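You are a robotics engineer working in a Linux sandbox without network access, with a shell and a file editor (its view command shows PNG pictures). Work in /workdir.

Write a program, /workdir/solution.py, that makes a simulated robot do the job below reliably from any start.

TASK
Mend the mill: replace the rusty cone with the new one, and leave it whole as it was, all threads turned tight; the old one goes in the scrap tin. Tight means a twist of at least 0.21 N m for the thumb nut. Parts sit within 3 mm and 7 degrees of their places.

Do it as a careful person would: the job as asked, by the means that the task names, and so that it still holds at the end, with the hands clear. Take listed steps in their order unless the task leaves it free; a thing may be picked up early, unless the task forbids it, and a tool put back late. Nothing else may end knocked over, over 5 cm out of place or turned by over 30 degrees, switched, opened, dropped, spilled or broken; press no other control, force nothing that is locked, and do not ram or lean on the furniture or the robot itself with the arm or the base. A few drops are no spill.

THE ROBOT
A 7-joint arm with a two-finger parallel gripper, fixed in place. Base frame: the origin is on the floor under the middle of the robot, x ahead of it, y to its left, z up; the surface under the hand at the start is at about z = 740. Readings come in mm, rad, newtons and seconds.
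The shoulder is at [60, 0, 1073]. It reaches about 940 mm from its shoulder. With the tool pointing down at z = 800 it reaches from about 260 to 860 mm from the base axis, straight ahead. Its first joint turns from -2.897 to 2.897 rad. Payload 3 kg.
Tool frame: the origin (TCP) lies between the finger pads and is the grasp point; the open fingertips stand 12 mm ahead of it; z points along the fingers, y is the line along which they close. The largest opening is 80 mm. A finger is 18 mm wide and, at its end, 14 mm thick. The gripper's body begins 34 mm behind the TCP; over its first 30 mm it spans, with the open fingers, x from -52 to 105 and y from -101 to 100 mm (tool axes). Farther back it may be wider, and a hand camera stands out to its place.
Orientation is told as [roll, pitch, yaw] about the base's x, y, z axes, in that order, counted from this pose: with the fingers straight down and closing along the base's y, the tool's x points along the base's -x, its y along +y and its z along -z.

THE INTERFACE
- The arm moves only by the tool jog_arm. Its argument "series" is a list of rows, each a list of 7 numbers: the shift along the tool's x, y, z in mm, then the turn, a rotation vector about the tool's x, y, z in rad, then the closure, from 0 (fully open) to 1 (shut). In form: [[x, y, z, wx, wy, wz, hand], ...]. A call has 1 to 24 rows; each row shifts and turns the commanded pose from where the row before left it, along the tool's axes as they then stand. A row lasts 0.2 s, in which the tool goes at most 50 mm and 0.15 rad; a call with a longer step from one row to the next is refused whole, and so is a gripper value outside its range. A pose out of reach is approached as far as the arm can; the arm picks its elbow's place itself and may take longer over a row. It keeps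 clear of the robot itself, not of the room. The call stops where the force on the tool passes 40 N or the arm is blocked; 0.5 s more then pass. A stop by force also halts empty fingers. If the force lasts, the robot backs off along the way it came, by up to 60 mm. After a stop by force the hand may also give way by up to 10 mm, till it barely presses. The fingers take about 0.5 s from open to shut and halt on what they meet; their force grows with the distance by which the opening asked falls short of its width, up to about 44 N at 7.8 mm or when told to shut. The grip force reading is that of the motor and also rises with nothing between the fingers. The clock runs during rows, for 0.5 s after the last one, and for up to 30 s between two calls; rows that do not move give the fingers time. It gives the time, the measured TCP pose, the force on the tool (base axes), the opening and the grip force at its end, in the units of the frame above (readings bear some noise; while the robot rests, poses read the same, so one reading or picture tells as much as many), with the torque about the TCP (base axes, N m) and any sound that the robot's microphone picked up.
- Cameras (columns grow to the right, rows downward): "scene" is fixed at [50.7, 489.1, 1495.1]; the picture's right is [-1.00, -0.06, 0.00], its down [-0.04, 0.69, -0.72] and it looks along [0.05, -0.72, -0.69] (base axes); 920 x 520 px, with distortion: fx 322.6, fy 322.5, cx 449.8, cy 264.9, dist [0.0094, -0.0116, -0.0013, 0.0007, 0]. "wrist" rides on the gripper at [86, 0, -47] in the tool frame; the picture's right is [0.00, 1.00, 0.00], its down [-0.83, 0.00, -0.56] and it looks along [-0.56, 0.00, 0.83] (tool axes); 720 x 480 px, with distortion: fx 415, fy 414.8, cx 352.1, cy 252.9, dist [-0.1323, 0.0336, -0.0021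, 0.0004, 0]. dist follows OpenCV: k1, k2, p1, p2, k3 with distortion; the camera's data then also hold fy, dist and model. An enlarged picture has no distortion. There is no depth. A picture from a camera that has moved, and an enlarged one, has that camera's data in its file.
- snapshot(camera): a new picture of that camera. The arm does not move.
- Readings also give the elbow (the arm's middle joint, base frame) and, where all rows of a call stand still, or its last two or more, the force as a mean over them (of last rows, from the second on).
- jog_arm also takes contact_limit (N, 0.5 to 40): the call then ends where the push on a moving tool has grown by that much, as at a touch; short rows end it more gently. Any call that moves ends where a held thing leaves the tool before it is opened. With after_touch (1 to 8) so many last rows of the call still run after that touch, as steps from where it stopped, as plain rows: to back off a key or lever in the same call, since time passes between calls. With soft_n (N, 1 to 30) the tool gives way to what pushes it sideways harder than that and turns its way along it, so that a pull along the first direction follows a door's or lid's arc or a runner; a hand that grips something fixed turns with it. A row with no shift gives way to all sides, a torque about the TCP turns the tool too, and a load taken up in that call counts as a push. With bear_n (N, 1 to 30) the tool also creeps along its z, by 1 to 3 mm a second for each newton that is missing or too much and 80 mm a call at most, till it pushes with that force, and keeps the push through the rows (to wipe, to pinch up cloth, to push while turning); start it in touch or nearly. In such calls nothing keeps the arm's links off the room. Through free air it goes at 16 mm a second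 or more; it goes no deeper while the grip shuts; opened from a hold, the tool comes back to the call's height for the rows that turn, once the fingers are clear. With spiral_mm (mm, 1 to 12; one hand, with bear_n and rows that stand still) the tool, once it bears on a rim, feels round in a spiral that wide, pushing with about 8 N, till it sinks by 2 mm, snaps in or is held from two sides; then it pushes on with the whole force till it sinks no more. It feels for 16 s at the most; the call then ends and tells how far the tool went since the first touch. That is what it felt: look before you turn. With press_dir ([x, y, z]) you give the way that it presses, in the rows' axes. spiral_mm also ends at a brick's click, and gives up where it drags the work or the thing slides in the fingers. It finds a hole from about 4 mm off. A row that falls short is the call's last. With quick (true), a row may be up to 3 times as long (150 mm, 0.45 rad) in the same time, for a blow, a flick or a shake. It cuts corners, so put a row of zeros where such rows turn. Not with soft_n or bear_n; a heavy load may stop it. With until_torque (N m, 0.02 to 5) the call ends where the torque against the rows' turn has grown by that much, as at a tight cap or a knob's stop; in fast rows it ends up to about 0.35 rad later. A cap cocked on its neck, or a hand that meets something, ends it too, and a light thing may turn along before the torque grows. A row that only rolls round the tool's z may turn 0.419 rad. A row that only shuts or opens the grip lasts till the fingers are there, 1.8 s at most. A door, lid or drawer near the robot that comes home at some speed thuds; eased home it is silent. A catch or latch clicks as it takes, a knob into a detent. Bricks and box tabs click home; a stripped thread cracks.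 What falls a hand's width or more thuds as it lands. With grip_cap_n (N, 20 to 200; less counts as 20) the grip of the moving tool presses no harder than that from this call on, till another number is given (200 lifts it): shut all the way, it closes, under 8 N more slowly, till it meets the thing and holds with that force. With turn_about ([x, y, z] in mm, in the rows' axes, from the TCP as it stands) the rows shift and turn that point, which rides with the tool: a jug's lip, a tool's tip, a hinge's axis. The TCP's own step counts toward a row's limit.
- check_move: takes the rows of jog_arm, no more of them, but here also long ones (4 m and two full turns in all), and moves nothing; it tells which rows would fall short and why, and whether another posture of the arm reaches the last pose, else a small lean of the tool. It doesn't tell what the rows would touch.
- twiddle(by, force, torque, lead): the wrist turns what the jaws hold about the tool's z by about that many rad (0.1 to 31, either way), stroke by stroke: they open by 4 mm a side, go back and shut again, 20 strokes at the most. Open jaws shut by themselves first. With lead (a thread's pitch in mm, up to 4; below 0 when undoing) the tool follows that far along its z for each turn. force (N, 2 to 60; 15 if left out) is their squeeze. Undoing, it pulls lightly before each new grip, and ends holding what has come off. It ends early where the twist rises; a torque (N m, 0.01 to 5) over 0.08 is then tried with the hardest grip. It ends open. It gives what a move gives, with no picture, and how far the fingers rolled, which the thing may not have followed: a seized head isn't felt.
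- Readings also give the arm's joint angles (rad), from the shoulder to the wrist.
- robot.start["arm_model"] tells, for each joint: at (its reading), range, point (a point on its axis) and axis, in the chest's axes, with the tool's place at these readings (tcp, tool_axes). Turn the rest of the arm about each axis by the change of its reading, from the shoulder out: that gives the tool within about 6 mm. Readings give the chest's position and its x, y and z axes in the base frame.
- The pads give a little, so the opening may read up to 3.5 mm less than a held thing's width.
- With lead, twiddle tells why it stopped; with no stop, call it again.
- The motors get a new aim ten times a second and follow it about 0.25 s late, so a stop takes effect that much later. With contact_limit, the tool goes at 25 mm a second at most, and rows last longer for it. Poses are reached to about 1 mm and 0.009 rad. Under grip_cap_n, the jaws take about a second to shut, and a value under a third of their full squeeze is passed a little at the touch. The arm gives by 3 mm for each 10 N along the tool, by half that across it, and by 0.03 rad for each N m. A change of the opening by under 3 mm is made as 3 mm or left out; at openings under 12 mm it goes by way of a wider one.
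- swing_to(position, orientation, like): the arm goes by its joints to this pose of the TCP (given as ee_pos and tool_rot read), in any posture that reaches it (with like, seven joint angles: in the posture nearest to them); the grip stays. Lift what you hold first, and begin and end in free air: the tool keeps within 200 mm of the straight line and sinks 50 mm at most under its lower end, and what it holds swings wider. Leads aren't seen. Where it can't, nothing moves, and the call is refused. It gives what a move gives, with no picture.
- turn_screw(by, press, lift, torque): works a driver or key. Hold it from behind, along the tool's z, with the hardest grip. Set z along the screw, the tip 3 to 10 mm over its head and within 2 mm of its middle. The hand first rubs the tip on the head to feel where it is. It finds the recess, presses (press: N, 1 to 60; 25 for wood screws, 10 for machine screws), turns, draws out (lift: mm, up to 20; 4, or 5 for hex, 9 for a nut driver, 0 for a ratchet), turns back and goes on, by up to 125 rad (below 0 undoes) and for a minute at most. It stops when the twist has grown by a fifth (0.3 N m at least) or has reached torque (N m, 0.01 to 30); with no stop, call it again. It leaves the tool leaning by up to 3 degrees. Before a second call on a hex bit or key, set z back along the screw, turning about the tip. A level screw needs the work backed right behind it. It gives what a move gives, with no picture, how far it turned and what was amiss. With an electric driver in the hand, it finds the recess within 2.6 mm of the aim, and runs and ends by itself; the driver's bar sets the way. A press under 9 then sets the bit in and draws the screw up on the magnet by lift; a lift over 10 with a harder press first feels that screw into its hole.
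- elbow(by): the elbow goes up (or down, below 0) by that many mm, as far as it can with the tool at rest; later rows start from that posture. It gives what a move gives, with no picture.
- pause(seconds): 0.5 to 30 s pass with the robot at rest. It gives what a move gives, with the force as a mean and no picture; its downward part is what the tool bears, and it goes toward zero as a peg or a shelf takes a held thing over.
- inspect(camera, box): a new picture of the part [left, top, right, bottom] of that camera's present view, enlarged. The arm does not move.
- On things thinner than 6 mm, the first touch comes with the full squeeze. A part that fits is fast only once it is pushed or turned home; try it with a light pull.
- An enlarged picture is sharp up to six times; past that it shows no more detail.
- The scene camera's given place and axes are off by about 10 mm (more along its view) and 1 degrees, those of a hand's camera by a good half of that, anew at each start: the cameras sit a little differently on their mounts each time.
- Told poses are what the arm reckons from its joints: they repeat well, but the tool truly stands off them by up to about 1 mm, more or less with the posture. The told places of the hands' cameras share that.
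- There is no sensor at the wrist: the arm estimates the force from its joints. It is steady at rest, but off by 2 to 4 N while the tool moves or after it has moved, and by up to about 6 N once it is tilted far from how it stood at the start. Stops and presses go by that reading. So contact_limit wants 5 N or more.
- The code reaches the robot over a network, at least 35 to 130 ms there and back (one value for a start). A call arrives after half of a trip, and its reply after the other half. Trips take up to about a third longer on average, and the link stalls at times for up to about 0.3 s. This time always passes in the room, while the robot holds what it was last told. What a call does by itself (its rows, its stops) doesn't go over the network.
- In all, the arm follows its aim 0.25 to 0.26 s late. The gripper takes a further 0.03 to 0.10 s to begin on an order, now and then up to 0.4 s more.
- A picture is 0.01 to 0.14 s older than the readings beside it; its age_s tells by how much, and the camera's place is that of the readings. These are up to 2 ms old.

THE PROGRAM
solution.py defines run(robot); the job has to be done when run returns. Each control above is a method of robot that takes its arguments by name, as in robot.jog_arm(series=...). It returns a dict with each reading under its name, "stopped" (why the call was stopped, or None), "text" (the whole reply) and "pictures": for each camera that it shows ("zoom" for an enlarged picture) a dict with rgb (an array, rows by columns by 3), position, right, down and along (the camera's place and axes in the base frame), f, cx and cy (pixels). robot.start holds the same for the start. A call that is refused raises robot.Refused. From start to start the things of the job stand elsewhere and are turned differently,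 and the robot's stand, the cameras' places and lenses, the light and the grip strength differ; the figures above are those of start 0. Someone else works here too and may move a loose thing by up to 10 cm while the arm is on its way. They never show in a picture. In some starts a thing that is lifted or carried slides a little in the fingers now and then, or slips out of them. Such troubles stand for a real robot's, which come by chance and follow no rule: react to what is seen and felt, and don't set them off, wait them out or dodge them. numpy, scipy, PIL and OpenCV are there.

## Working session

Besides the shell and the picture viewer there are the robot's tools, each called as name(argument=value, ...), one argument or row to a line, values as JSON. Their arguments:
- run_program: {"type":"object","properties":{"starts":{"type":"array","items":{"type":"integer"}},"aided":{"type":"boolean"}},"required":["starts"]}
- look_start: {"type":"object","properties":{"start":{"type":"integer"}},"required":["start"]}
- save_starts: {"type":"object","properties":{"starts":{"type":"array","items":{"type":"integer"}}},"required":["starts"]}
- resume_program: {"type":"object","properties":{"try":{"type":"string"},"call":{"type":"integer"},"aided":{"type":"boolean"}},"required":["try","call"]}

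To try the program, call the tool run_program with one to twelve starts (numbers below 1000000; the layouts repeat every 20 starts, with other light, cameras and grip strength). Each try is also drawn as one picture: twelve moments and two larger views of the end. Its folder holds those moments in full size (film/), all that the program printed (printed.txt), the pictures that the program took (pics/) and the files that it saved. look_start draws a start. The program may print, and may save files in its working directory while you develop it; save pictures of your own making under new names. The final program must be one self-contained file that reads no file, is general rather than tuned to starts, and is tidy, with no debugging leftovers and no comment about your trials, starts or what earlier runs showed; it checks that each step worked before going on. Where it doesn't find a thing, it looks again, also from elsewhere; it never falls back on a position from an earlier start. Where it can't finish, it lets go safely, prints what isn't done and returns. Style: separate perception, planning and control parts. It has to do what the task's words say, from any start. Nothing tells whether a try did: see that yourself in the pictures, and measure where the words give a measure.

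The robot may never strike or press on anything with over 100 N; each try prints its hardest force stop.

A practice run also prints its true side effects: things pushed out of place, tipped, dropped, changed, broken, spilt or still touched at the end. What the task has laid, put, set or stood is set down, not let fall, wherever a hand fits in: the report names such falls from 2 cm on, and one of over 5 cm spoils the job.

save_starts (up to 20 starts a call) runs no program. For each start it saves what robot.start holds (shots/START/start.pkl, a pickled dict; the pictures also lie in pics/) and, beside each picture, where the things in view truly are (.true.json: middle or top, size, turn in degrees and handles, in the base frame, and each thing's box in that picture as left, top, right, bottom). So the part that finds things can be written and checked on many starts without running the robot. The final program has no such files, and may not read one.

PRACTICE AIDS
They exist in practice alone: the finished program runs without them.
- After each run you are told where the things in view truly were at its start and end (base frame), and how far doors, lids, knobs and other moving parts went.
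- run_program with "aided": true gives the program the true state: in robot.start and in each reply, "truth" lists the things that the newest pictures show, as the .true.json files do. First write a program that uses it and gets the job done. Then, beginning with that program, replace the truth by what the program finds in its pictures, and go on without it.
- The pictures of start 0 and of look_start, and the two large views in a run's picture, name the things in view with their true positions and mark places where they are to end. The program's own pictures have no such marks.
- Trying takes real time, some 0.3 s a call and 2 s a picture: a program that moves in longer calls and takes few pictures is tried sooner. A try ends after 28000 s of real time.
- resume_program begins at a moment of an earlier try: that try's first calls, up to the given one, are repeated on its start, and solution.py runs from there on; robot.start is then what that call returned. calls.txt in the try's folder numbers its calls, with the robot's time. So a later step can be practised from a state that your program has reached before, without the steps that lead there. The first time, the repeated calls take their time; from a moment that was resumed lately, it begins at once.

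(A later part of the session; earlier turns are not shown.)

View /workdir/v/a.png

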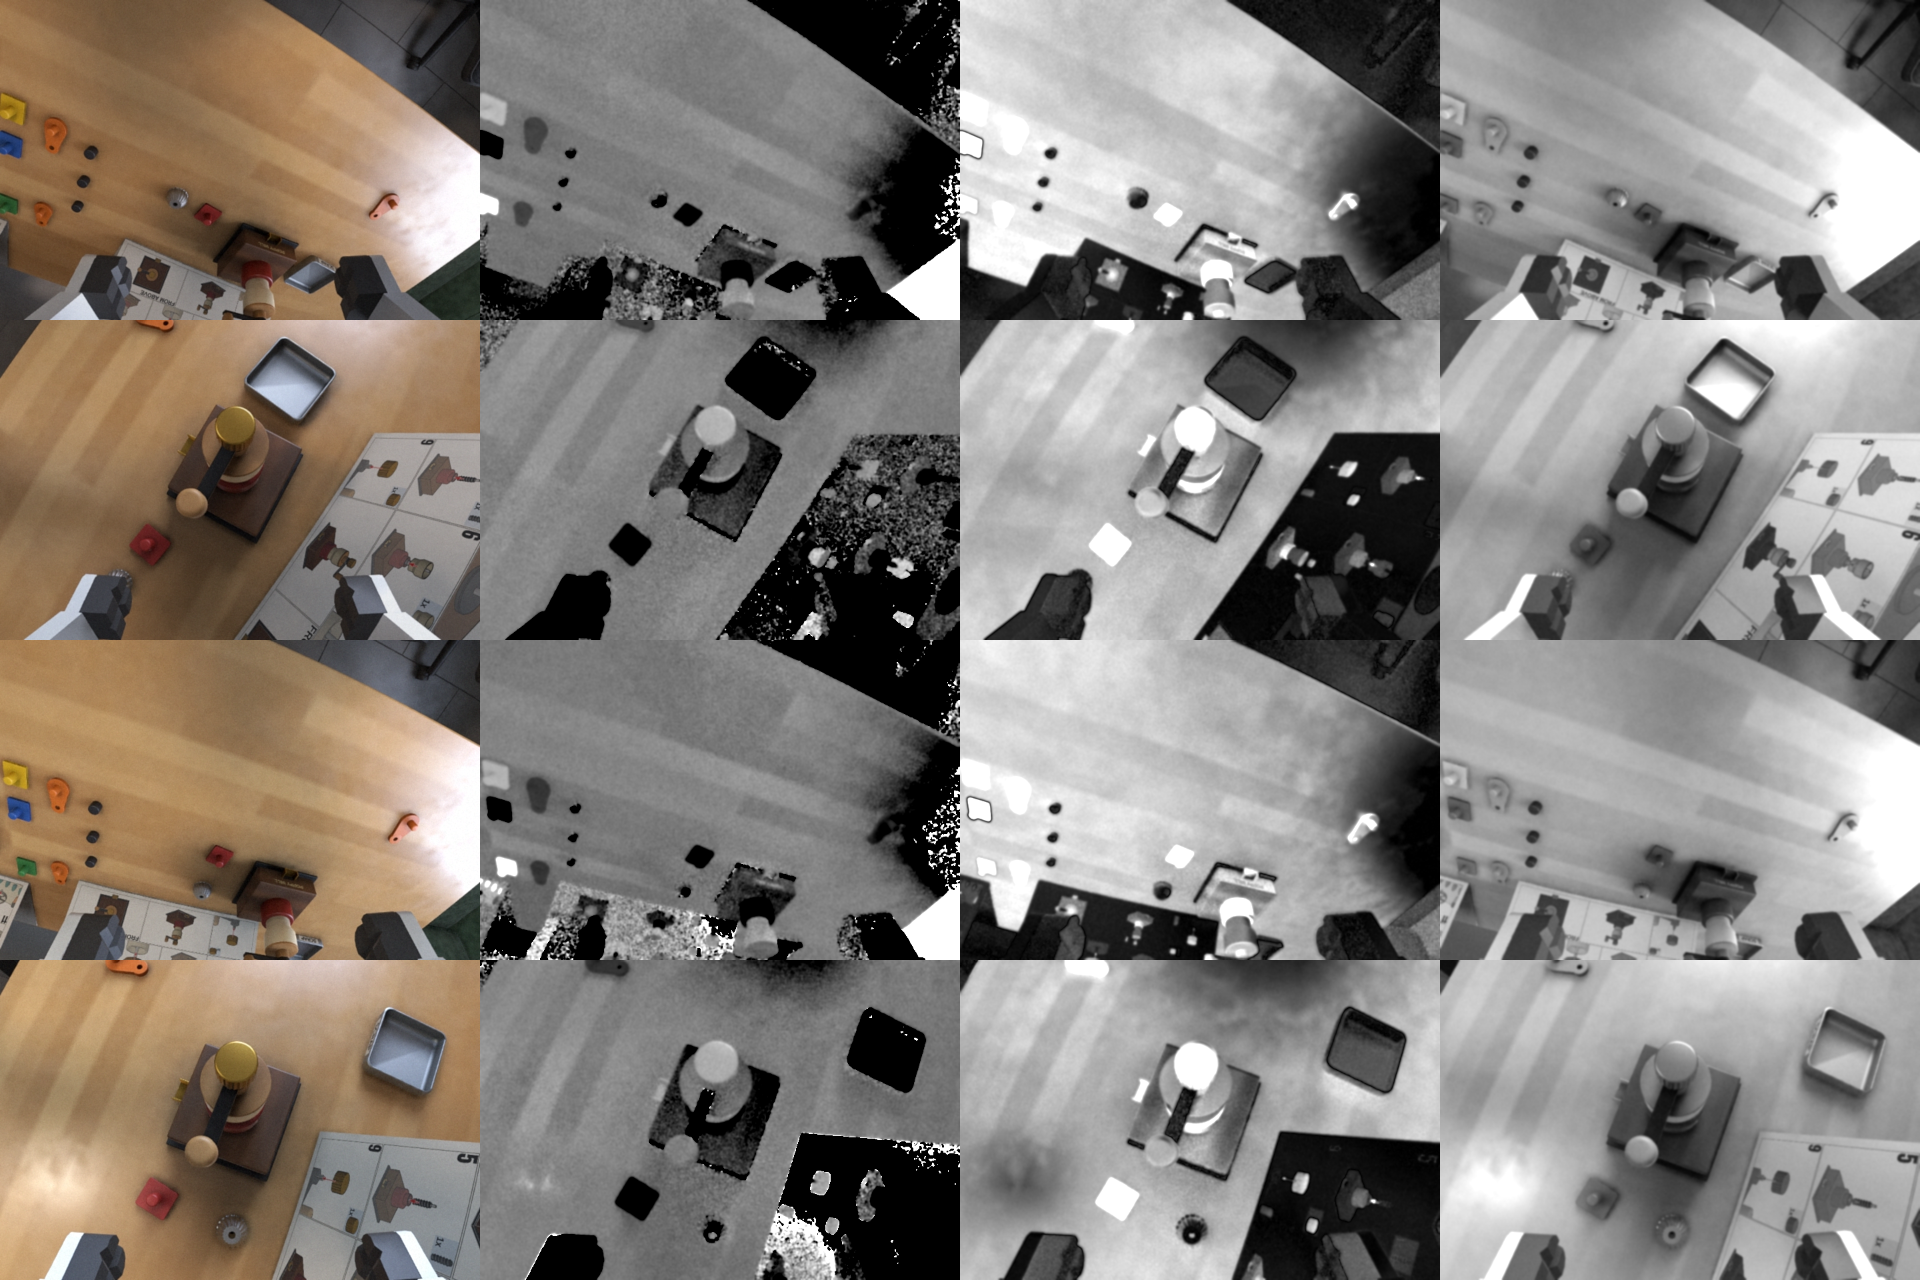

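```bash
cd /workdir; ls; ls src dev runs; cat src/0_head.py; cat src/1_shapes.py
```

```text
dev
pics
runs
shots
solution.py
src
start0
tab.py
v
dev:
P.py
c1.py
c2.py
c3.py
dims.py
e1.py
e2.py
e3.py
e4.py
g1.py
g2.py
h.py
k2.py
kin.py
lib0.py
lib1.py
m.py
mounts.npy
s1.py
t1.py
viz.py

runs:
002_start1
003_start0
004_start0
005_start19
006_start0
007_start0
008_start0
009_start0
010_start0
011_start0
012_start0
013_start0
014_start0
015_start0
016_start0
017_start0
018_start0
019_start11
019_start13
019_start16
019_start4
019_start5
019_start7
019_start8
019_start9
020_start7
021_start7
022_start0
022_start1
022_start2
022_start3
022_start4
022_start5
022_start6
022_start7
022_start8
022_start9

src:
0_head.py
1_shapes.py
2_see.py
"""Mend the poppy mill: strip the shaft, swap the rusty cone for the new one, rebuild, tighten.

The file has four parts: the shapes of the things, perception (pictures to poses), planning
(grips, parking places and paths) and control (moves and the steps of the job).
Lengths are in mm, angles in rad, poses are 4 x 4 matrices in the robot's base frame.
"""
from copy import copy
from dataclasses import dataclass, replace
from functools import cache

import cv2
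import numpy as np
from scipy.spatial.transform import Rotation

UP = np.array([0.0, 0.0, 1.0])
QUARTER = np.pi / 2


def frame(position=(0, 0, 0), turn=(0, 0, 0)):
    """A pose from a position and a rotation vector."""
    pose = np.eye(4)
    pose[:3, :3] = cv2.Rodrigues(np.array(turn, float))[0]
    pose[:3, 3] = position
    return pose


def standing(x, y, z, yaw=0.0):
    return frame((x, y, z), (0, 0, yaw))


def apply(pose, points):
    return np.asarray(points, float) @ pose[:3, :3].T + pose[:3, 3]


def wrap(angle, period=2 * np.pi):
    return (angle + period / 2) % period - period / 2


def heading(vector):
    return float(np.arctan2(vector[1], vector[0]))


def flat(angle):
    """The level unit vector with this heading."""
    return np.array([np.cos(angle), np.sin(angle), 0.0])


def grid(*axes):
    return np.stack(np.meshgrid(*axes, indexing="ij"), -1).reshape(-1, len(axes))


def span(low, high, step):
    return np.linspace(low, high, int(np.ceil(abs(high - low) / step)) + 1)


# ======================================================================================
# Shapes
# ======================================================================================

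@dataclass(frozen=True)
class Lathe:
    """A solid turned about z. Wall and bore are (radius, z) corners from the foot up."""
    wall: tuple
    bore: tuple = ()
    at: tuple = (0, 0, 0)

    def inside(self, points, slack=0.7):
        x, y, z = np.moveaxis(points - self.at, -1, 0)
        radius = np.hypot(x, y)
        radii, heights = np.array(self.wall, float).T
        outer = np.minimum(np.interp(z - slack, heights, radii, 0, 0),
                           np.interp(z + slack, heights, radii, 0, 0))
        solid = radius < outer - slack
        if self.bore:
            radii, heights = np.array(self.bore, float).T
            solid &= radius > np.interp(z, heights, radii, -9, -9) + slack
        return solid

    def edges(self, eye, step):
        """Points and directions of the rims, and of the flanks as seen from the eye."""
        eye = eye - self.at
        mouths = [c for c in self.bore[:1] if eye[2] < c[1] <= self.wall[0][1]]
        mouths += [c for c in self.bore[-1:] if eye[2] > c[1] >= self.wall[-1][1]]
        points, tangents = [], []
        for radius, z in (*self.wall, *mouths):
            angle = span(0, 2 * np.pi, min(step / radius, 0.35))[1:]
            ring = np.stack([np.cos(angle), np.sin(angle), 0 * angle], 1)
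            points.append(ring * radius + z * UP)
            tangents.append(np.cross(UP, ring))
        for (r0, z0), (r1, z1) in zip(self.wall, self.wall[1:]):
            if z1 - z0 < 3:
                continue
            slope = (r1 - r0) / (z1 - z0)
            cosine = (r0 + slope * (eye[2] - z0)) / max(np.hypot(*eye[:2]), 1e-6)
            if abs(cosine) < 0.98:
                z = span(z0 + 1, z1 - 1, step)[:, None]
                for side in (-1, 1):
                    out = flat(heading(eye) + side * np.arccos(cosine))
                    points.append(out * (r0 + slope * (z - z0)) + z * UP)
                    tangents.append(np.tile(out * slope + UP, (len(z), 1)))
        return np.vstack(points) + self.at, np.vstack(tangents)

    def surface(self, step):
        corners = np.array([(0, self.wall[0][1]), *self.wall, (0, self.wall[-1][1])], float)
        points = []
        for a, b in zip(corners, corners[1:]):
            for radius, z in np.linspace(a, b, int(np.linalg.norm(b - a) / step) + 2):
                angle = span(0, 2 * np.pi, step / max(radius, 1))
                points.append(np.stack([radius * np.cos(angle), radius * np.sin(angle), z + 0 * angle], 1))
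        return np.vstack(points) + self.at


@dataclass(frozen=True)
class Block:
    """A box between two corners; its edges are taken to end `corner` short of each other."""
    low: tuple
    high: tuple
    corner: float = 1.0
    at: tuple = (0, 0, 0)

    def inside(self, points, slack=0.7):
        points = points - self.at
        return np.all((points > np.add(self.low, slack)) & (points < np.subtract(self.high, slack)), -1)

    def edges(self, eye, step):
        """Points and directions of the level edges."""
        points = []
        for along in (0, 1):
            axes = list(zip(self.low, self.high))
            axes[along] = span(self.low[along] + self.corner, self.high[along] - self.corner, step)
            points.append(grid(*axes))
        tangents = [np.tile(np.eye(3)[along], (len(p), 1)) for along, p in enumerate(points)]
        return np.vstack(points) + self.at, np.vstack(tangents)

    def surface(self, step):
        points = grid(*(span(a, b, step) for a, b in zip(self.low, self.high)))
        return points[~self.inside(points + self.at, 0.1)] + self.at


def outline(solids, eye, step):
    """The edge points of a body that the eye sees, with their directions, in the body's frame."""
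    points, tangents = map(np.vstack, zip(*(solid.edges(eye, step) for solid in solids)))
    sight = eye - points
    sight /= np.linalg.norm(sight, axis=1, keepdims=True)
    rays = points[:, None] + sight[:, None] * (1.5 * 1.16 ** np.arange(34))[:, None]
    seen = ~np.any([solid.inside(rays).any(1) for solid in solids], 0)
    return points[seen], tangents[seen]


@cache
def skin(solids, step=4.0):
    """Points all over a body's surface."""
    return np.vstack([solid.surface(step) for solid in solids])


def tube(radius, low, high, bore=0.0):
    return Lathe(((radius, low), (radius, high)), ((bore, low), (bore, high)) if bore else ())


@dataclass(frozen=True, eq=False)
class Thing:
    """Something to be found. Its own frame has the origin in the middle of its foot, z up."""
    name: str
    solids: tuple              # the shape that shows in pictures
    tint: tuple                # ranges of hue (degrees), saturation and lightness against the table's
    tilts: tuple = (0.0,)      # the ways it can rest, as turns about its x
    period: float = 0.0        # the turn about its z after which it looks the same; 0 if it is round
    envelope: tuple = ()       # the room it takes up, where that is more than the shape
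    least: float = 0.4         # the share of its outline that a picture has to confirm

    @property
    def bulk(self):
        return skin(self.envelope or self.solids)

    def middle(self, pose):
        return apply(pose, (self.bulk.min(0) + self.bulk.max(0)) / 2)

    def resting(self, tilt, yaw, spot):
        """Its pose when it rests in this way with its middle over a point of a level surface."""
        pose = frame(turn=(0, 0, yaw)) @ frame(turn=(tilt, 0, 0))
        pose[:3, 3] = spot - np.array([*self.middle(pose)[:2], apply(pose, self.bulk)[:, 2].min()])
        return pose


@dataclass(frozen=True, eq=False)
class Part(Thing):
    """A part that goes on the mill's shaft."""
    seat: float = 0.0          # height of its foot over the table when it is on the mill
    hold: tuple = ()           # x, height and width of the grip that takes it off and puts it on
    handle: tuple = ()         # the same for the grip that only shifts it or turns it over
    lean: float = 0.0          # lean of the hand at which the shaft passes behind the fingers
    entry: float = 0.0         # height of the bore that first meets the shaft


ANY = (-999, 999)
BRASS = ((-14, 30), (1.12, 9), ANY)
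STEEL = (ANY, (0, 0.6), (0.25, 9))
BLACK = (ANY, (0, 0.7), (0, 0.65))
RED = ((-70, -18), (0.7, 9), ANY)
BROWN = ((-70, -7), (0.3, 9), (0, 0.85))
CREAM = ((-12, 30), (0.3, 1.4), (0.5, 9))

LEAN = np.radians(42)
ROLLING = (0.0, QUARTER, np.pi)
NUT = Part("thumb nut", (Lathe(((14.8, 0), (14.8, 17.2)), ((4.2, 0), (4.2, 13))),), BRASS, ROLLING,
           seat=170, hold=(0, 11.5, 30), handle=(0, 11, 30))
CRANK = Part("crank", (tube(11.9, 0, 12, 4.5), Block((10, -6, 1), (72, 6, 4.7)),
                       Lathe(((10, 4.7), (10, 32), (7.6, 34.4)), at=(64, 0, 0))),
             BLACK, (0.0, QUARTER, -QUARTER), 2 * np.pi, seat=158, hold=(0, 11, 24), handle=(64, 22, 20))
HOPPER = Part("hopper with its lid",
              (Lathe(((23.3, 0), (23.3, 10), (29.7, 28), (29.7, 60))), tube(12, 60, 74.4, 4.5)),
              CREAM, ROLLING, seat=84, hold=(0, 51, 59), handle=(0, 45, 59), lean=LEAN, entry=50)
WORM = Part("feed worm", (tube(8, 0, 55, 4.5),), STEEL, (0.0, QUARTER), envelope=(tube(10, 0, 55),),
            least=0.2, seat=77, hold=(0, 43, 20), handle=(0, 34, 20), lean=LEAN)
HOUSING = Part("housing", (Lathe(((31.5, 0), (31.5, 34.6)), ((28, 0), (28, 30))), tube(19, 36, 52.3, 15)),
               RED, ROLLING, seat=48, hold=(0, 53, 38), handle=(0, 22, 63), lean=LEAN, entry=33)
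RING = Part("grinding ring", (Lathe(((27, 0), (27, 26.1)), ((21.5, 0), (14.4, 26.1))),), STEEL, ROLLING,
            seat=53, hold=(0, 32.5, 54), handle=(0, 15, 54), lean=LEAN, entry=13)
NEW_CONE = Part("new cone", (Lathe(((19.9, 0), (19.9, 10), (11.3, 24.2)), ((4.5, 0), (4.5, 24.2))),),
                STEEL, (*ROLLING, QUARTER + 0.54), least=0.25,
                seat=53, hold=(0, 16, 40), handle=(0, 7, 40), lean=LEAN)
OLD_CONE = replace(NEW_CONE, name="rusty cone", tint=BROWN)
STACK = (OLD_CONE, RING, HOUSING, WORM, HOPPER, CRANK, NUT)

BOX_TOP, BOX_HALF, SHAFT_TOP = 48.0, 62.2, 183.0
SHAFT = (tube(28.1, 48, 52.3), Lathe(((4, 53), (4, 180.4), (2.9, SHAFT_TOP))))
MILL = Thing("mill", (Block((-70.2, -70.2, 4), (70.2, 70.2, 5.5), 6),
                      Block((-BOX_HALF, -BOX_HALF, 5.5), (BOX_HALF, BOX_HALF, 45.6), 6), *SHAFT),
             BROWN, period=QUARTER, least=0.35,
             envelope=(Block((-71, -71, 0), (71, 71, 7)), Block((-63, -63, 0), (63, 63, BOX_TOP)), *SHAFT,
                       Block((-81, -16, 0), (81, 16, 30)), Block((-16, -81, 0), (16, 81, 30))))

TIN_FLOOR, TIN_HALF = 4.0, 47.0
TIN = Thing("scrap tin", (Block((-49.5, -49.5, 0.5), (49.5, 49.5, 21.5), 8),), STEEL, period=QUARTER,
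            least=0.5,
            envelope=(Block((-50, -50, 0), (50, 50, TIN_FLOOR)),
                      Block((-50, -50, 0), (50, -TIN_HALF, 22)), Block((-50, TIN_HALF, 0), (50, 50, 22)),
                      Block((-50, -50, 0), (-TIN_HALF, 50, 22)), Block((TIN_HALF, -50, 0), (50, 50, 22))))

PAD_AHEAD = 3.0                # the middle of the pads lies this far along the tool's z
HAND = (Block((-31, -101, -100), (31, 101, -34)), Block((-57, -15, -88), (-31, 15, -48)),
        Block((31, -5, -95), (80, 5, -68)), Block((75, -14, -82), (109, 14, -48)),
        tube(48, -160, -100), tube(60, -260, -160))


def mill_with(parts):
    """The mill as it looks with these parts seated; the crank may point anywhere and is left out."""
    seated = [replace(solid, at=(0, 0, part.seat)) for part in parts if part.period == 0 for solid in part.solids]
    return replace(MILL, solids=MILL.solids + tuple(seated))


@cache
def finger(side, opening):
    """Points on one finger, in the tool's frame."""
    x, depth, z = grid(span(-9, 9, 5), span(0, 1, 0.25), span(-34, 12, 5)).T
    return np.stack([x, side * (opening / 2 + depth * np.interp(z, (-34, -6, 12), (27, 17, 14))), z], 1)
```

```bash
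cd /workdir; cat src/2_see.py
```

```text
# ======================================================================================
# Perception
# ======================================================================================

def sample(image, pixels):
    """Bilinear values of an image at an array of pixels whose last axis is (column, row)."""
    maps = pixels.reshape(len(pixels), -1, 2).astype(np.float32)
    values = cv2.remap(image, maps, None, cv2.INTER_LINEAR)
    return values.reshape(pixels.shape[:-1] + image.shape[2:])


def against_wood(lab):
    """Hue, saturation and lightness of a picture, relative to those of the table top in it."""
    light, a, b = np.moveaxis(lab, 2, 0)
    hue, saturation = np.degrees(np.arctan2(b, a)), np.hypot(a, b) / (light + 16)
    wood = (hue > 58) & (hue < 92) & (saturation > 0.18) & (light > 25)
    if not wood.any():
        wood = ~wood
    return (wrap(hue - np.median(hue[wood]), 360), saturation / max(np.median(saturation[wood]), 0.1),
            light / max(np.median(light[wood]), 1))


class View:
    """One wrist picture. `mount` leads from the camera's told pose to its true one."""

    def __init__(self, picture, mount):
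        self.rgb = picture["rgb"]
        self.mount = mount
        self.told = frame(picture["position"])
        axes = np.array([picture["right"], picture["down"], picture["along"]]).T
        self.told[:3, :3] = Rotation.from_matrix(axes).as_matrix()
        self.focal = np.array([picture["f"], picture.get("fy", picture["f"])])
        self.centre = np.array([picture["cx"], picture["cy"]])
        self.distortion = np.array(picture.get("dist", [0] * 5), float)
        lab = cv2.cvtColor(self.rgb.astype(np.float32) / 255, cv2.COLOR_RGB2Lab)
        self.lab = cv2.GaussianBlur(lab, (0, 0), 0.8)
        self.colours = against_wood(cv2.GaussianBlur(lab, (0, 0), 1.4))
        self.clear = np.zeros(self.rgb.shape[:2], np.float32)
        self.clear[3:-3, 3:-3] = 1
        self._fields = {}

    @property
    def pose(self):
        return self.told @ self.mount

    def lens(self, points):
        """Pixels of points given in the camera's frame."""
        x, y = np.moveaxis(points[..., :2] / np.maximum(points[..., 2:], 1.0), -1, 0)
        k1, k2, p1, p2, k3 = self.distortion
        r2 = np.minimum(x * x + y * y, 3.0)
        k = 1 + r2 * (k1 + r2 * (k2 + r2 * k3))
        u = x * k + 2 * p1 * x * y + p2 * (r2 + 2 * x * x)
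        v = y * k + 2 * p2 * x * y + p1 * (r2 + 2 * y * y)
        return np.clip(np.stack([u, v], -1) * self.focal + self.centre, -5000, 5000)

    def pixels(self, points):
        return self.lens(apply(np.linalg.inv(self.pose), points))

    def scale(self, point):
        """Pixels to the mm at a point."""
        return self.focal[0] / np.linalg.norm(point - self.pose[:3, 3])

    def without(self, *bodies, margin=3):
        """The same picture, less the parts that these convex clouds of points cover."""
        view = copy(self)
        view.clear, view._fields = self.clear.copy(), {}
        for points in bodies:
            points = apply(np.linalg.inv(self.pose), points)
            pixels = self.lens(points[points[:, 2] > 10])
            if len(pixels):
                hull = cv2.convexHull(pixels.round().astype(np.int32))
                cv2.fillConvexPoly(view.clear, hull, 0)
                cv2.polylines(view.clear, [hull], True, 0, 2 * margin)
        return view

    def tinted(self, tint):
        """1 where hue, saturation and lightness, taken against the table's, lie in these ranges."""
        inside = [(channel > low) & (channel < high) for channel, (low, high) in zip(self.colours, tint)]
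        return np.all(inside, 0) * self.clear

    def edge_field(self, blur):
        """Edge strength (0 to 1) and direction at each pixel, as a vector of twice the angle."""
        if blur not in self._fields:
            gx = cv2.Sobel(self.lab, cv2.CV_32F, 1, 0, scale=1 / 8)
            gy = cv2.Sobel(self.lab, cv2.CV_32F, 0, 1, scale=1 / 8)
            double = np.dstack([(gx * gx - gy * gy).sum(2), 2 * (gx * gy).sum(2)])
            double /= np.linalg.norm(double, axis=2, keepdims=True) + 2.5
            self._fields[blur] = cv2.GaussianBlur(double * self.clear[..., None], (0, 0), blur)
        return self._fields[blur]

    def edge_offsets(self, pixels, normals, reach):
        """Distance along each normal to the best edge within reach, and trust in it."""
        steps = span(-reach - 1, reach + 1, 0.5)
        sideways = normals[:, None, None, ::-1] * [-1, 1] * np.array([-1.3, 0, 1.3])[:, None]
        strips = pixels[:, None, None] + normals[:, None, None] * steps[:, None, None] + sideways
        colours = sample(self.lab, strips).mean(2)
        slope = np.linalg.norm(colours[:, 2:] - colours[:, :-2], axis=2)
        before, middle, after = slope[:, :-2], slope[:, 1:-1], slope[:, 2:]
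        strength = middle ** 2 / (middle ** 2 + 6) * ((middle > before) & (middle >= after))
        best = np.argmax(strength * np.exp(-0.5 * (steps[2:-2] / reach) ** 2), 1)
        a, b, c, trust = (v[np.arange(len(best)), best] for v in (before, middle, after, strength))
        offsets = steps[2:-2][best] + 0.25 * np.clip((c - a) / np.maximum(2 * b - a - c, 1e-6), -1, 1)
        return offsets, trust * (sample(self.clear, pixels) > 0.99)


def image_edges(view, solids, to_camera, spacing=6.0):
    """A body's visible edge points, their pixels and their normals in the picture."""
    eye = np.linalg.inv(to_camera)[:3, 3]
    points, tangents = outline(solids, eye, spacing * np.linalg.norm(eye) / view.focal[0])
    pixels = view.lens(apply(to_camera, points))
    along = view.lens(apply(to_camera, points + 0.1 * tangents)) - pixels
    along /= np.linalg.norm(along, axis=1, keepdims=True) + 1e-9
    return points, pixels, along[:, ::-1] * [1, -1]


def agreement(view, pixels, normals, blur):
    """How well the picture has an edge at each model pixel: 1 is fully, 0 is chance."""
    nx, ny = normals.T
    return (sample(view.edge_field(blur), pixels) * np.stack([nx * nx - ny * ny, 2 * nx * ny], 1)).sum(-1)


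def support(view, solids, pose):
    """The share of a body's outline that the picture confirms, and how much outline that is."""
    _, pixels, normals = image_edges(view, solids, np.linalg.inv(view.pose) @ pose, 3.0)
    visible = sample(view.clear, pixels) > 0.99
    if visible.mean() < 0.25:
        return 0.0, 0
    return agreement(view, pixels[visible], normals[visible], 0.6).mean(), visible.sum()


def sweep(view, solids, pose, shifts, step):
    """The best of some shifts of a pose, which lie `step` apart, and its score."""
    blur = np.clip(round(1.2 * step * view.scale(pose[:3, 3])) / 2, 1, 6)
    points, _, normals = image_edges(view, solids, np.linalg.inv(view.pose) @ pose, 4 + blur)
    pixels = view.pixels(apply(pose, points) + shifts[:, None])
    visible = sample(view.clear, pixels).sum(1)
    scores = agreement(view, pixels, normals, blur).sum(1) / np.maximum(visible, 0.6 * len(points))
    return frame(shifts[np.argmax(scores)]) @ pose, scores.max()


def fit_edges(views, solids, to_camera, freedom, reaches=(6, 4, 2, 2)):
    """Parameters x for which the outline at to_camera(x, view) lies on the pictures' edges.

    `freedom` is the spread expected of each parameter about zero."""
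    freedom = np.array(freedom, float)
    x = np.zeros(len(freedom))
    for reach in reaches:
        rows, offsets, trust = [], [], []
        for view in views:
            points, pixels, normals = image_edges(view, solids, to_camera(x, view))
            nudged = [view.lens(apply(to_camera(x + d, view), points)) for d in np.diag(freedom / 100)]
            rows.append(100 * np.stack([((n - pixels) * normals).sum(1) for n in nudged], 1))
            for gathered, new in zip((offsets, trust), view.edge_offsets(pixels, normals, reach)):
                gathered.append(new)
        rows, offsets, trust = np.vstack(rows), np.hstack(offsets), np.hstack(trust)
        step = np.zeros(len(x))
        for scale in reach * np.array([1, 0.6, 0.4, 0.3, 0.25]):
            weighted = rows.T * trust / (1 + ((offsets - rows @ step) / scale) ** 2) ** 2
            step = np.linalg.solve(weighted @ rows + np.eye(len(x)), weighted @ offsets - x / freedom)
        x = x + step * freedom
    return x


SLIDE = ((5, 0, 0, 0, 0, 0), (0, 5, 0, 0, 0, 0))
RISE = ((0, 0, 5, 0, 0, 0),)
SPIN = ((0, 0, 0, 0, 0, 0.1),)


def refine(view, solids, pose, moves, reaches=(6, 4, 2, 2)):
    """Fit a pose to a picture. `moves` are the ways it may be off, each a shift and a turn."""
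    moves = np.array(moves, float)

    def moved(x):
        change = x @ moves
        result = frame(pose[:3, 3] + change[:3], change[3:])
        result[:3, :3] = result[:3, :3] @ pose[:3, :3]
        return result

    to_camera = np.linalg.inv(view.pose)
    return moved(fit_edges([view], solids, lambda x, _: to_camera @ moved(x), np.ones(len(moves)), reaches))


def evidence(view, thing, pose):
    """How strongly a picture speaks for a thing at a pose; 0 if outline or colour don't fit."""
    share, length = support(view, thing.solids, pose)
    pixels = view.pixels(apply(pose, thing.bulk[::3]))
    tinted = sample(view.tinted(thing.tint), pixels).sum() / max(sample(view.clear, pixels).sum(), 1)
    return (share - 0.6 * thing.least) * length if share > thing.least and tinted > 0.15 else 0.0


def promising(view, thing, spots):
    """Those spots over which the picture has the thing's colour and some edges."""
    size = np.ptp(thing.bulk, axis=0)
    middles = spots + UP * min(size) / 2
    pixels = view.pixels(middles)
    seen = sample(view.clear, pixels) > 0.5
    if not seen.any():
        return spots[seen]
    window = (int(1.2 * size[0] * view.scale(middles[seen].mean(0))),) * 2
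    edges = cv2.blur(np.linalg.norm(view.edge_field(0.6), axis=2), window)
    tinted = cv2.blur(view.tinted(thing.tint), window)
    return spots[seen & (sample(tinted, pixels) > 0.05) & (sample(edges, pixels) > 3 / window[0])]


def search(view, thing, spots, step, tilts=None, expected=None):
    """Poses in which the picture shows a thing at rest over some spots, the likeliest first.

    The way of resting of the `expected` pose gets the benefit of the doubt."""
    spots = promising(view, thing, spots)
    turn = 2 * step / np.ptp(thing.bulk, axis=0).max() * 1.5
    tiles = np.column_stack([(spots[:, :2] - spots[:, :2].min(0, initial=1e6)) // 70, spots[:, 2]])
    sightings = []
    for tilt in tilts or thing.tilts:
        period = thing.period or (2 * np.pi if abs(np.sin(tilt)) > 0.1 else 0)
        coarse = []
        for tile in np.unique(tiles, axis=0):
            near = spots[(tiles == tile).all(1)]
            centre = near.mean(0)
            coarse += [sweep(view, thing.solids, thing.resting(tilt, yaw, centre), near - centre, step)
                       for yaw in span(0, period, turn)]
        for pose, _ in sorted(coarse, key=lambda found: -found[1])[:6]:
            pose = refine(view, thing.solids, pose, SLIDE + SPIN if period else SLIDE)
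            as_expected = expected is not None and pose[:3, 2] @ expected[:3, 2] > 0.9
            sightings.append((evidence(view, thing, pose) * (1.15 if as_expected else 1), pose))
    return [pose for weight, pose in sorted(sightings, key=lambda found: -found[0]) if weight > 0]


def calibrate(views, mill):
    """Fit the camera's mount, which the views share, and the whole mill's pose to views from all sides."""
    mount, solids = views[0].mount, mill_with(STACK).solids
    shifts = []
    for view in views:
        axes = view.pose[:3, :3]
        shifted, _ = sweep(view, solids, mill, grid(span(-36, 36, 3), span(-36, 36, 3)) @ axes[:, :2].T, 3)
        shifts.append((axes[:, :2].T, axes[:, :2].T @ (shifted - mill)[:3, 3]))
    system = np.vstack([np.hstack([axes[:, :2], -np.eye(2)]) for axes, _ in shifts])
    rough = np.linalg.lstsq(system, np.hstack([shift for _, shift in shifts]), rcond=None)[0]
    mill = frame((*rough[:2], 0)) @ mill
    mount[:] = mount @ frame((*rough[2:], 0))

    def to_camera(x, view):
        return np.linalg.inv(view.pose @ frame(x[:3], x[3:6])) @ mill @ standing(*x[6:])

    x = fit_edges(views, solids, to_camera, (8, 8, 10, 0.015, 0.015, 0.015, 8, 8, 5, 0.05),
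                  (14, 12, 10, 8, 6, 4, 3, 2, 2))
    mount[:] = mount @ frame(x[:3], x[3:6])
    return mill @ standing(*x[6:])


def held_pose(view, part, tool, grip):
    """The pose of a held part in the tool's frame as the picture shows it, or None."""
    x, y, z = tool[:3, :3].T
    shifts = grid(span(-9, 9, 1), span(-9, 9, 1)) @ np.array([x, z])
    pose, _ = sweep(view, part.solids, tool @ grip, shifts, 1)
    moves = [(*3 * x, 0, 0, 0), (*3 * z, 0, 0, 0), (*y, 0, 0, 0), (0, 0, 0, *0.03 * y)]
    pose = refine(view, part.solids, pose, moves, (8, 6, 4, 3, 2))
    return np.linalg.inv(tool) @ pose if support(view, part.solids, pose)[0] > part.least else None


CELL = 2.0
WOOD = ((-9, 9), (0.5, 1.4), (0.35, 9))
SEATED, ON_SHAFT, ON_BOX, IN_TIN, ON_TABLE = "seated", "on the shaft", "on the box", "in the tin", "on the table"


def is_upright(pose):
    return pose[2, 2] > 0.95


def around(centre, radius, step):
    offsets = grid(span(-radius, radius, step), span(-radius, radius, step))
    return np.asarray(centre)[:2] + offsets[np.hypot(*offsets.T) <= radius]


class Scene:
    """What is known of the table: the poses of the things, and where its top has been seen bare."""

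    def __init__(self, mill):
        self.table = mill[2, 3]
        self.poses = {MILL: mill, **{part: mill @ standing(0, 0, part.seat) for part in STACK}}
        self.corner = mill[:2, 3] - 640
        axes = [span(start, start + 1280, CELL) for start in self.corner]
        self.cells = grid(*axes, [self.table]).reshape(len(axes[0]), -1, 3)
        self.bare = np.zeros(self.cells.shape[:2], np.uint8)

    # ---- where things are

    def body(self, thing):
        return apply(self.poses[thing], thing.bulk)

    def middle(self, thing):
        return thing.middle(self.poses[thing])

    def over(self, thing, half, points):
        """Which points lie over the square of this half width in the middle of a thing."""
        if thing not in self.poses:
            return np.zeros(len(points), bool)
        pose = self.poses[thing]
        return np.abs((points[:, :2] - pose[:2, 3]) @ pose[:2, :2]).max(1) < half

    def levels(self, points):
        """The height of the surface on which something would rest at each point."""
        return (self.table + BOX_TOP * self.over(MILL, BOX_HALF, points)
                + TIN_FLOOR * self.over(TIN, TIN_HALF, points))

    def place_of(self, part):
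        pose, middle = self.poses[part], self.middle(part)[None]
        if is_upright(pose) and np.hypot(*(pose - self.poses[MILL])[:2, 3]) < 5:
            return SEATED if pose[2, 3] < self.table + part.seat + 2.2 else ON_SHAFT
        if self.over(MILL, BOX_HALF, middle)[0]:
            return ON_BOX
        return IN_TIN if self.over(TIN, TIN_HALF, middle)[0] else ON_TABLE

    def parts(self, *places):
        return [thing for thing in self.poses if isinstance(thing, Part) and self.place_of(thing) in places]

    def riders(self, thing):
        """The parts that go along when this thing is moved."""
        return self.parts(*{MILL: (SEATED, ON_SHAFT, ON_BOX), TIN: (IN_TIN,)}.get(thing, ()))

    def put(self, thing, pose):
        """Note a new sighting. Pictures can't tell how a round or square thing is turned, so keep that."""
        before = self.poses.get(thing)
        if before is not None and is_upright(pose) and is_upright(before):
            turn = heading(pose[:, 0]) - heading(before[:, 0])
            pose = pose @ frame(turn=(0, 0, (wrap(turn, thing.period) if thing.period else 0) - turn))
            for rider in self.riders(thing):
                self.poses[rider] = pose @ np.linalg.inv(before) @ self.poses[rider]
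        self.poses[thing] = pose

    # ---- the map of the table

    def cell(self, points):
        index = ((points[:, :2] - self.corner) / CELL).round().astype(int)
        return tuple(np.clip(index, 0, len(self.bare) - 1).T)

    def add_to_map(self, view):
        view = view.without(*(self.body(thing) for thing in self.poses))
        wood = cv2.erode(view.tinted(WOOD), np.ones((3, 3)))
        self.bare |= sample(wood, view.pixels(self.cells)) > 0.99

    def tops(self, things):
        """A map of the heights of these things over the table."""
        heights = np.zeros(self.bare.shape, np.float32)
        for thing in things:
            points = self.body(thing)
            np.maximum.at(heights, self.cell(points), points[:, 2] - self.table)
        return cv2.morphologyEx(heights, cv2.MORPH_CLOSE, np.ones((3, 3)))

    def clear_map_under(self, thing):
        self.bare |= cv2.dilate((self.tops([thing]) > 0).astype(np.uint8), disc(7))

    def clutter(self):
        """A map of how high unknown things may be: low near bare table, rising away from it."""
        bare = cv2.morphologyEx(self.bare, cv2.MORPH_CLOSE, np.ones((3, 3)))
        _, labels, stats, _ = cv2.connectedComponentsWithStats(cv2.erode(bare, disc(6)), connectivity=4)
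        main = labels == 1 + np.argmax(stats[1:, cv2.CC_STAT_AREA])
        bare &= cv2.dilate(main.astype(np.uint8), disc(12))
        inward = CELL * cv2.distanceTransform(1 - bare, cv2.DIST_L2, 5)
        return np.where(bare, 0, np.clip(1.4 * inward, 28, 270)).astype(np.float32)

    # ---- finding things in a picture

    def sight(self, view, thing, centre, radius, tilts=None):
        """Poses in which a picture shows a thing at rest near a point, the likeliest first."""
        step = np.clip(np.ptp(thing.bulk, axis=0).max() / 14, 2, 6)
        points = around(centre, radius, step)
        points = points[self.clutter()[self.cell(points)] < 75]
        skipped = [thing, *self.riders(thing)]
        others = [other for other in self.poses if isinstance(other, Part) and other not in skipped]
        levels = self.levels(points) if isinstance(thing, Part) else np.full(len(points), self.table)
        look = mill_with(self.parts(SEATED)) if thing is MILL else thing
        return search(view.without(*map(self.body, others)), look, np.column_stack([points, levels]),
                      step, tilts, self.poses.get(thing))

    def follow(self, view, thing):
        """Bring the pose of the mill or the tin up to date; False if it isn't about where it was."""
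        look = mill_with(self.parts(SEATED)) if thing is MILL else thing
        pose = refine(view, look.solids, self.poses[thing], SLIDE + SPIN, (8, 6, 4, 2, 2))
        if evidence(view, look, pose) == 0:
            pose = next(iter(self.sight(view, thing, self.middle(thing), 30)), None)
        if pose is not None:
            self.put(thing, pose)
        return pose is not None

    def sight_on_shaft(self, view, part):
        """The pose in which a picture shows a part on the shaft, or None."""
        seat = self.poses[MILL] @ standing(0, 0, part.seat)
        lifts = span(-1, min(SHAFT_TOP - part.seat, 40), 1)[:, None] * UP
        if part is CRANK:
            view = view.without(*(self.body(p) for p in self.parts(SEATED, ON_SHAFT) if p is NUT))
            starts = [seat @ frame(turn=(0, 0, yaw)) @ frame(turn=(0, 0.07, 0))
                      for yaw in span(0, 2 * np.pi, 0.07)]
            pose = max((sweep(view, part.solids, start, lifts[::2], 3) for start in starts),
                       key=lambda found: found[1])[0]
            sag = ((0, 0, 0, *0.1 * pose[:3, 1]),)
            poses = [refine(view, part.solids, pose, RISE + SPIN + sag, (10, 8, 6, 4, 2, 2))]
        else:
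            starts = (seat, sweep(view, part.solids, seat, lifts, 1)[0])
            poses = [refine(view, part.solids, start, RISE + tuple(np.array(SLIDE) / 100), (3, 2, 2))
                     for start in starts]
        weights = [evidence(view, part, pose) for pose in poses]
        return poses[np.argmax(weights)] if max(weights) > 0 else None

    def confirm(self, view, thing):
        """Bring a thing's pose up to date from a close picture; False if it isn't about where it was."""
        if not isinstance(thing, Part):
            return self.follow(view, thing)
        if self.place_of(thing) in (SEATED, ON_SHAFT):
            pose = self.sight_on_shaft(view, thing)
        else:
            pose = next(iter(self.sight(view, thing, self.middle(thing), 24)), None)
        if pose is not None:
            self.put(thing, pose)
        return pose is not None


def disc(radius):
    size = 2 * int(round(radius / CELL)) + 1
    return cv2.getStructuringElement(cv2.MORPH_ELLIPSE, (size, size))
```

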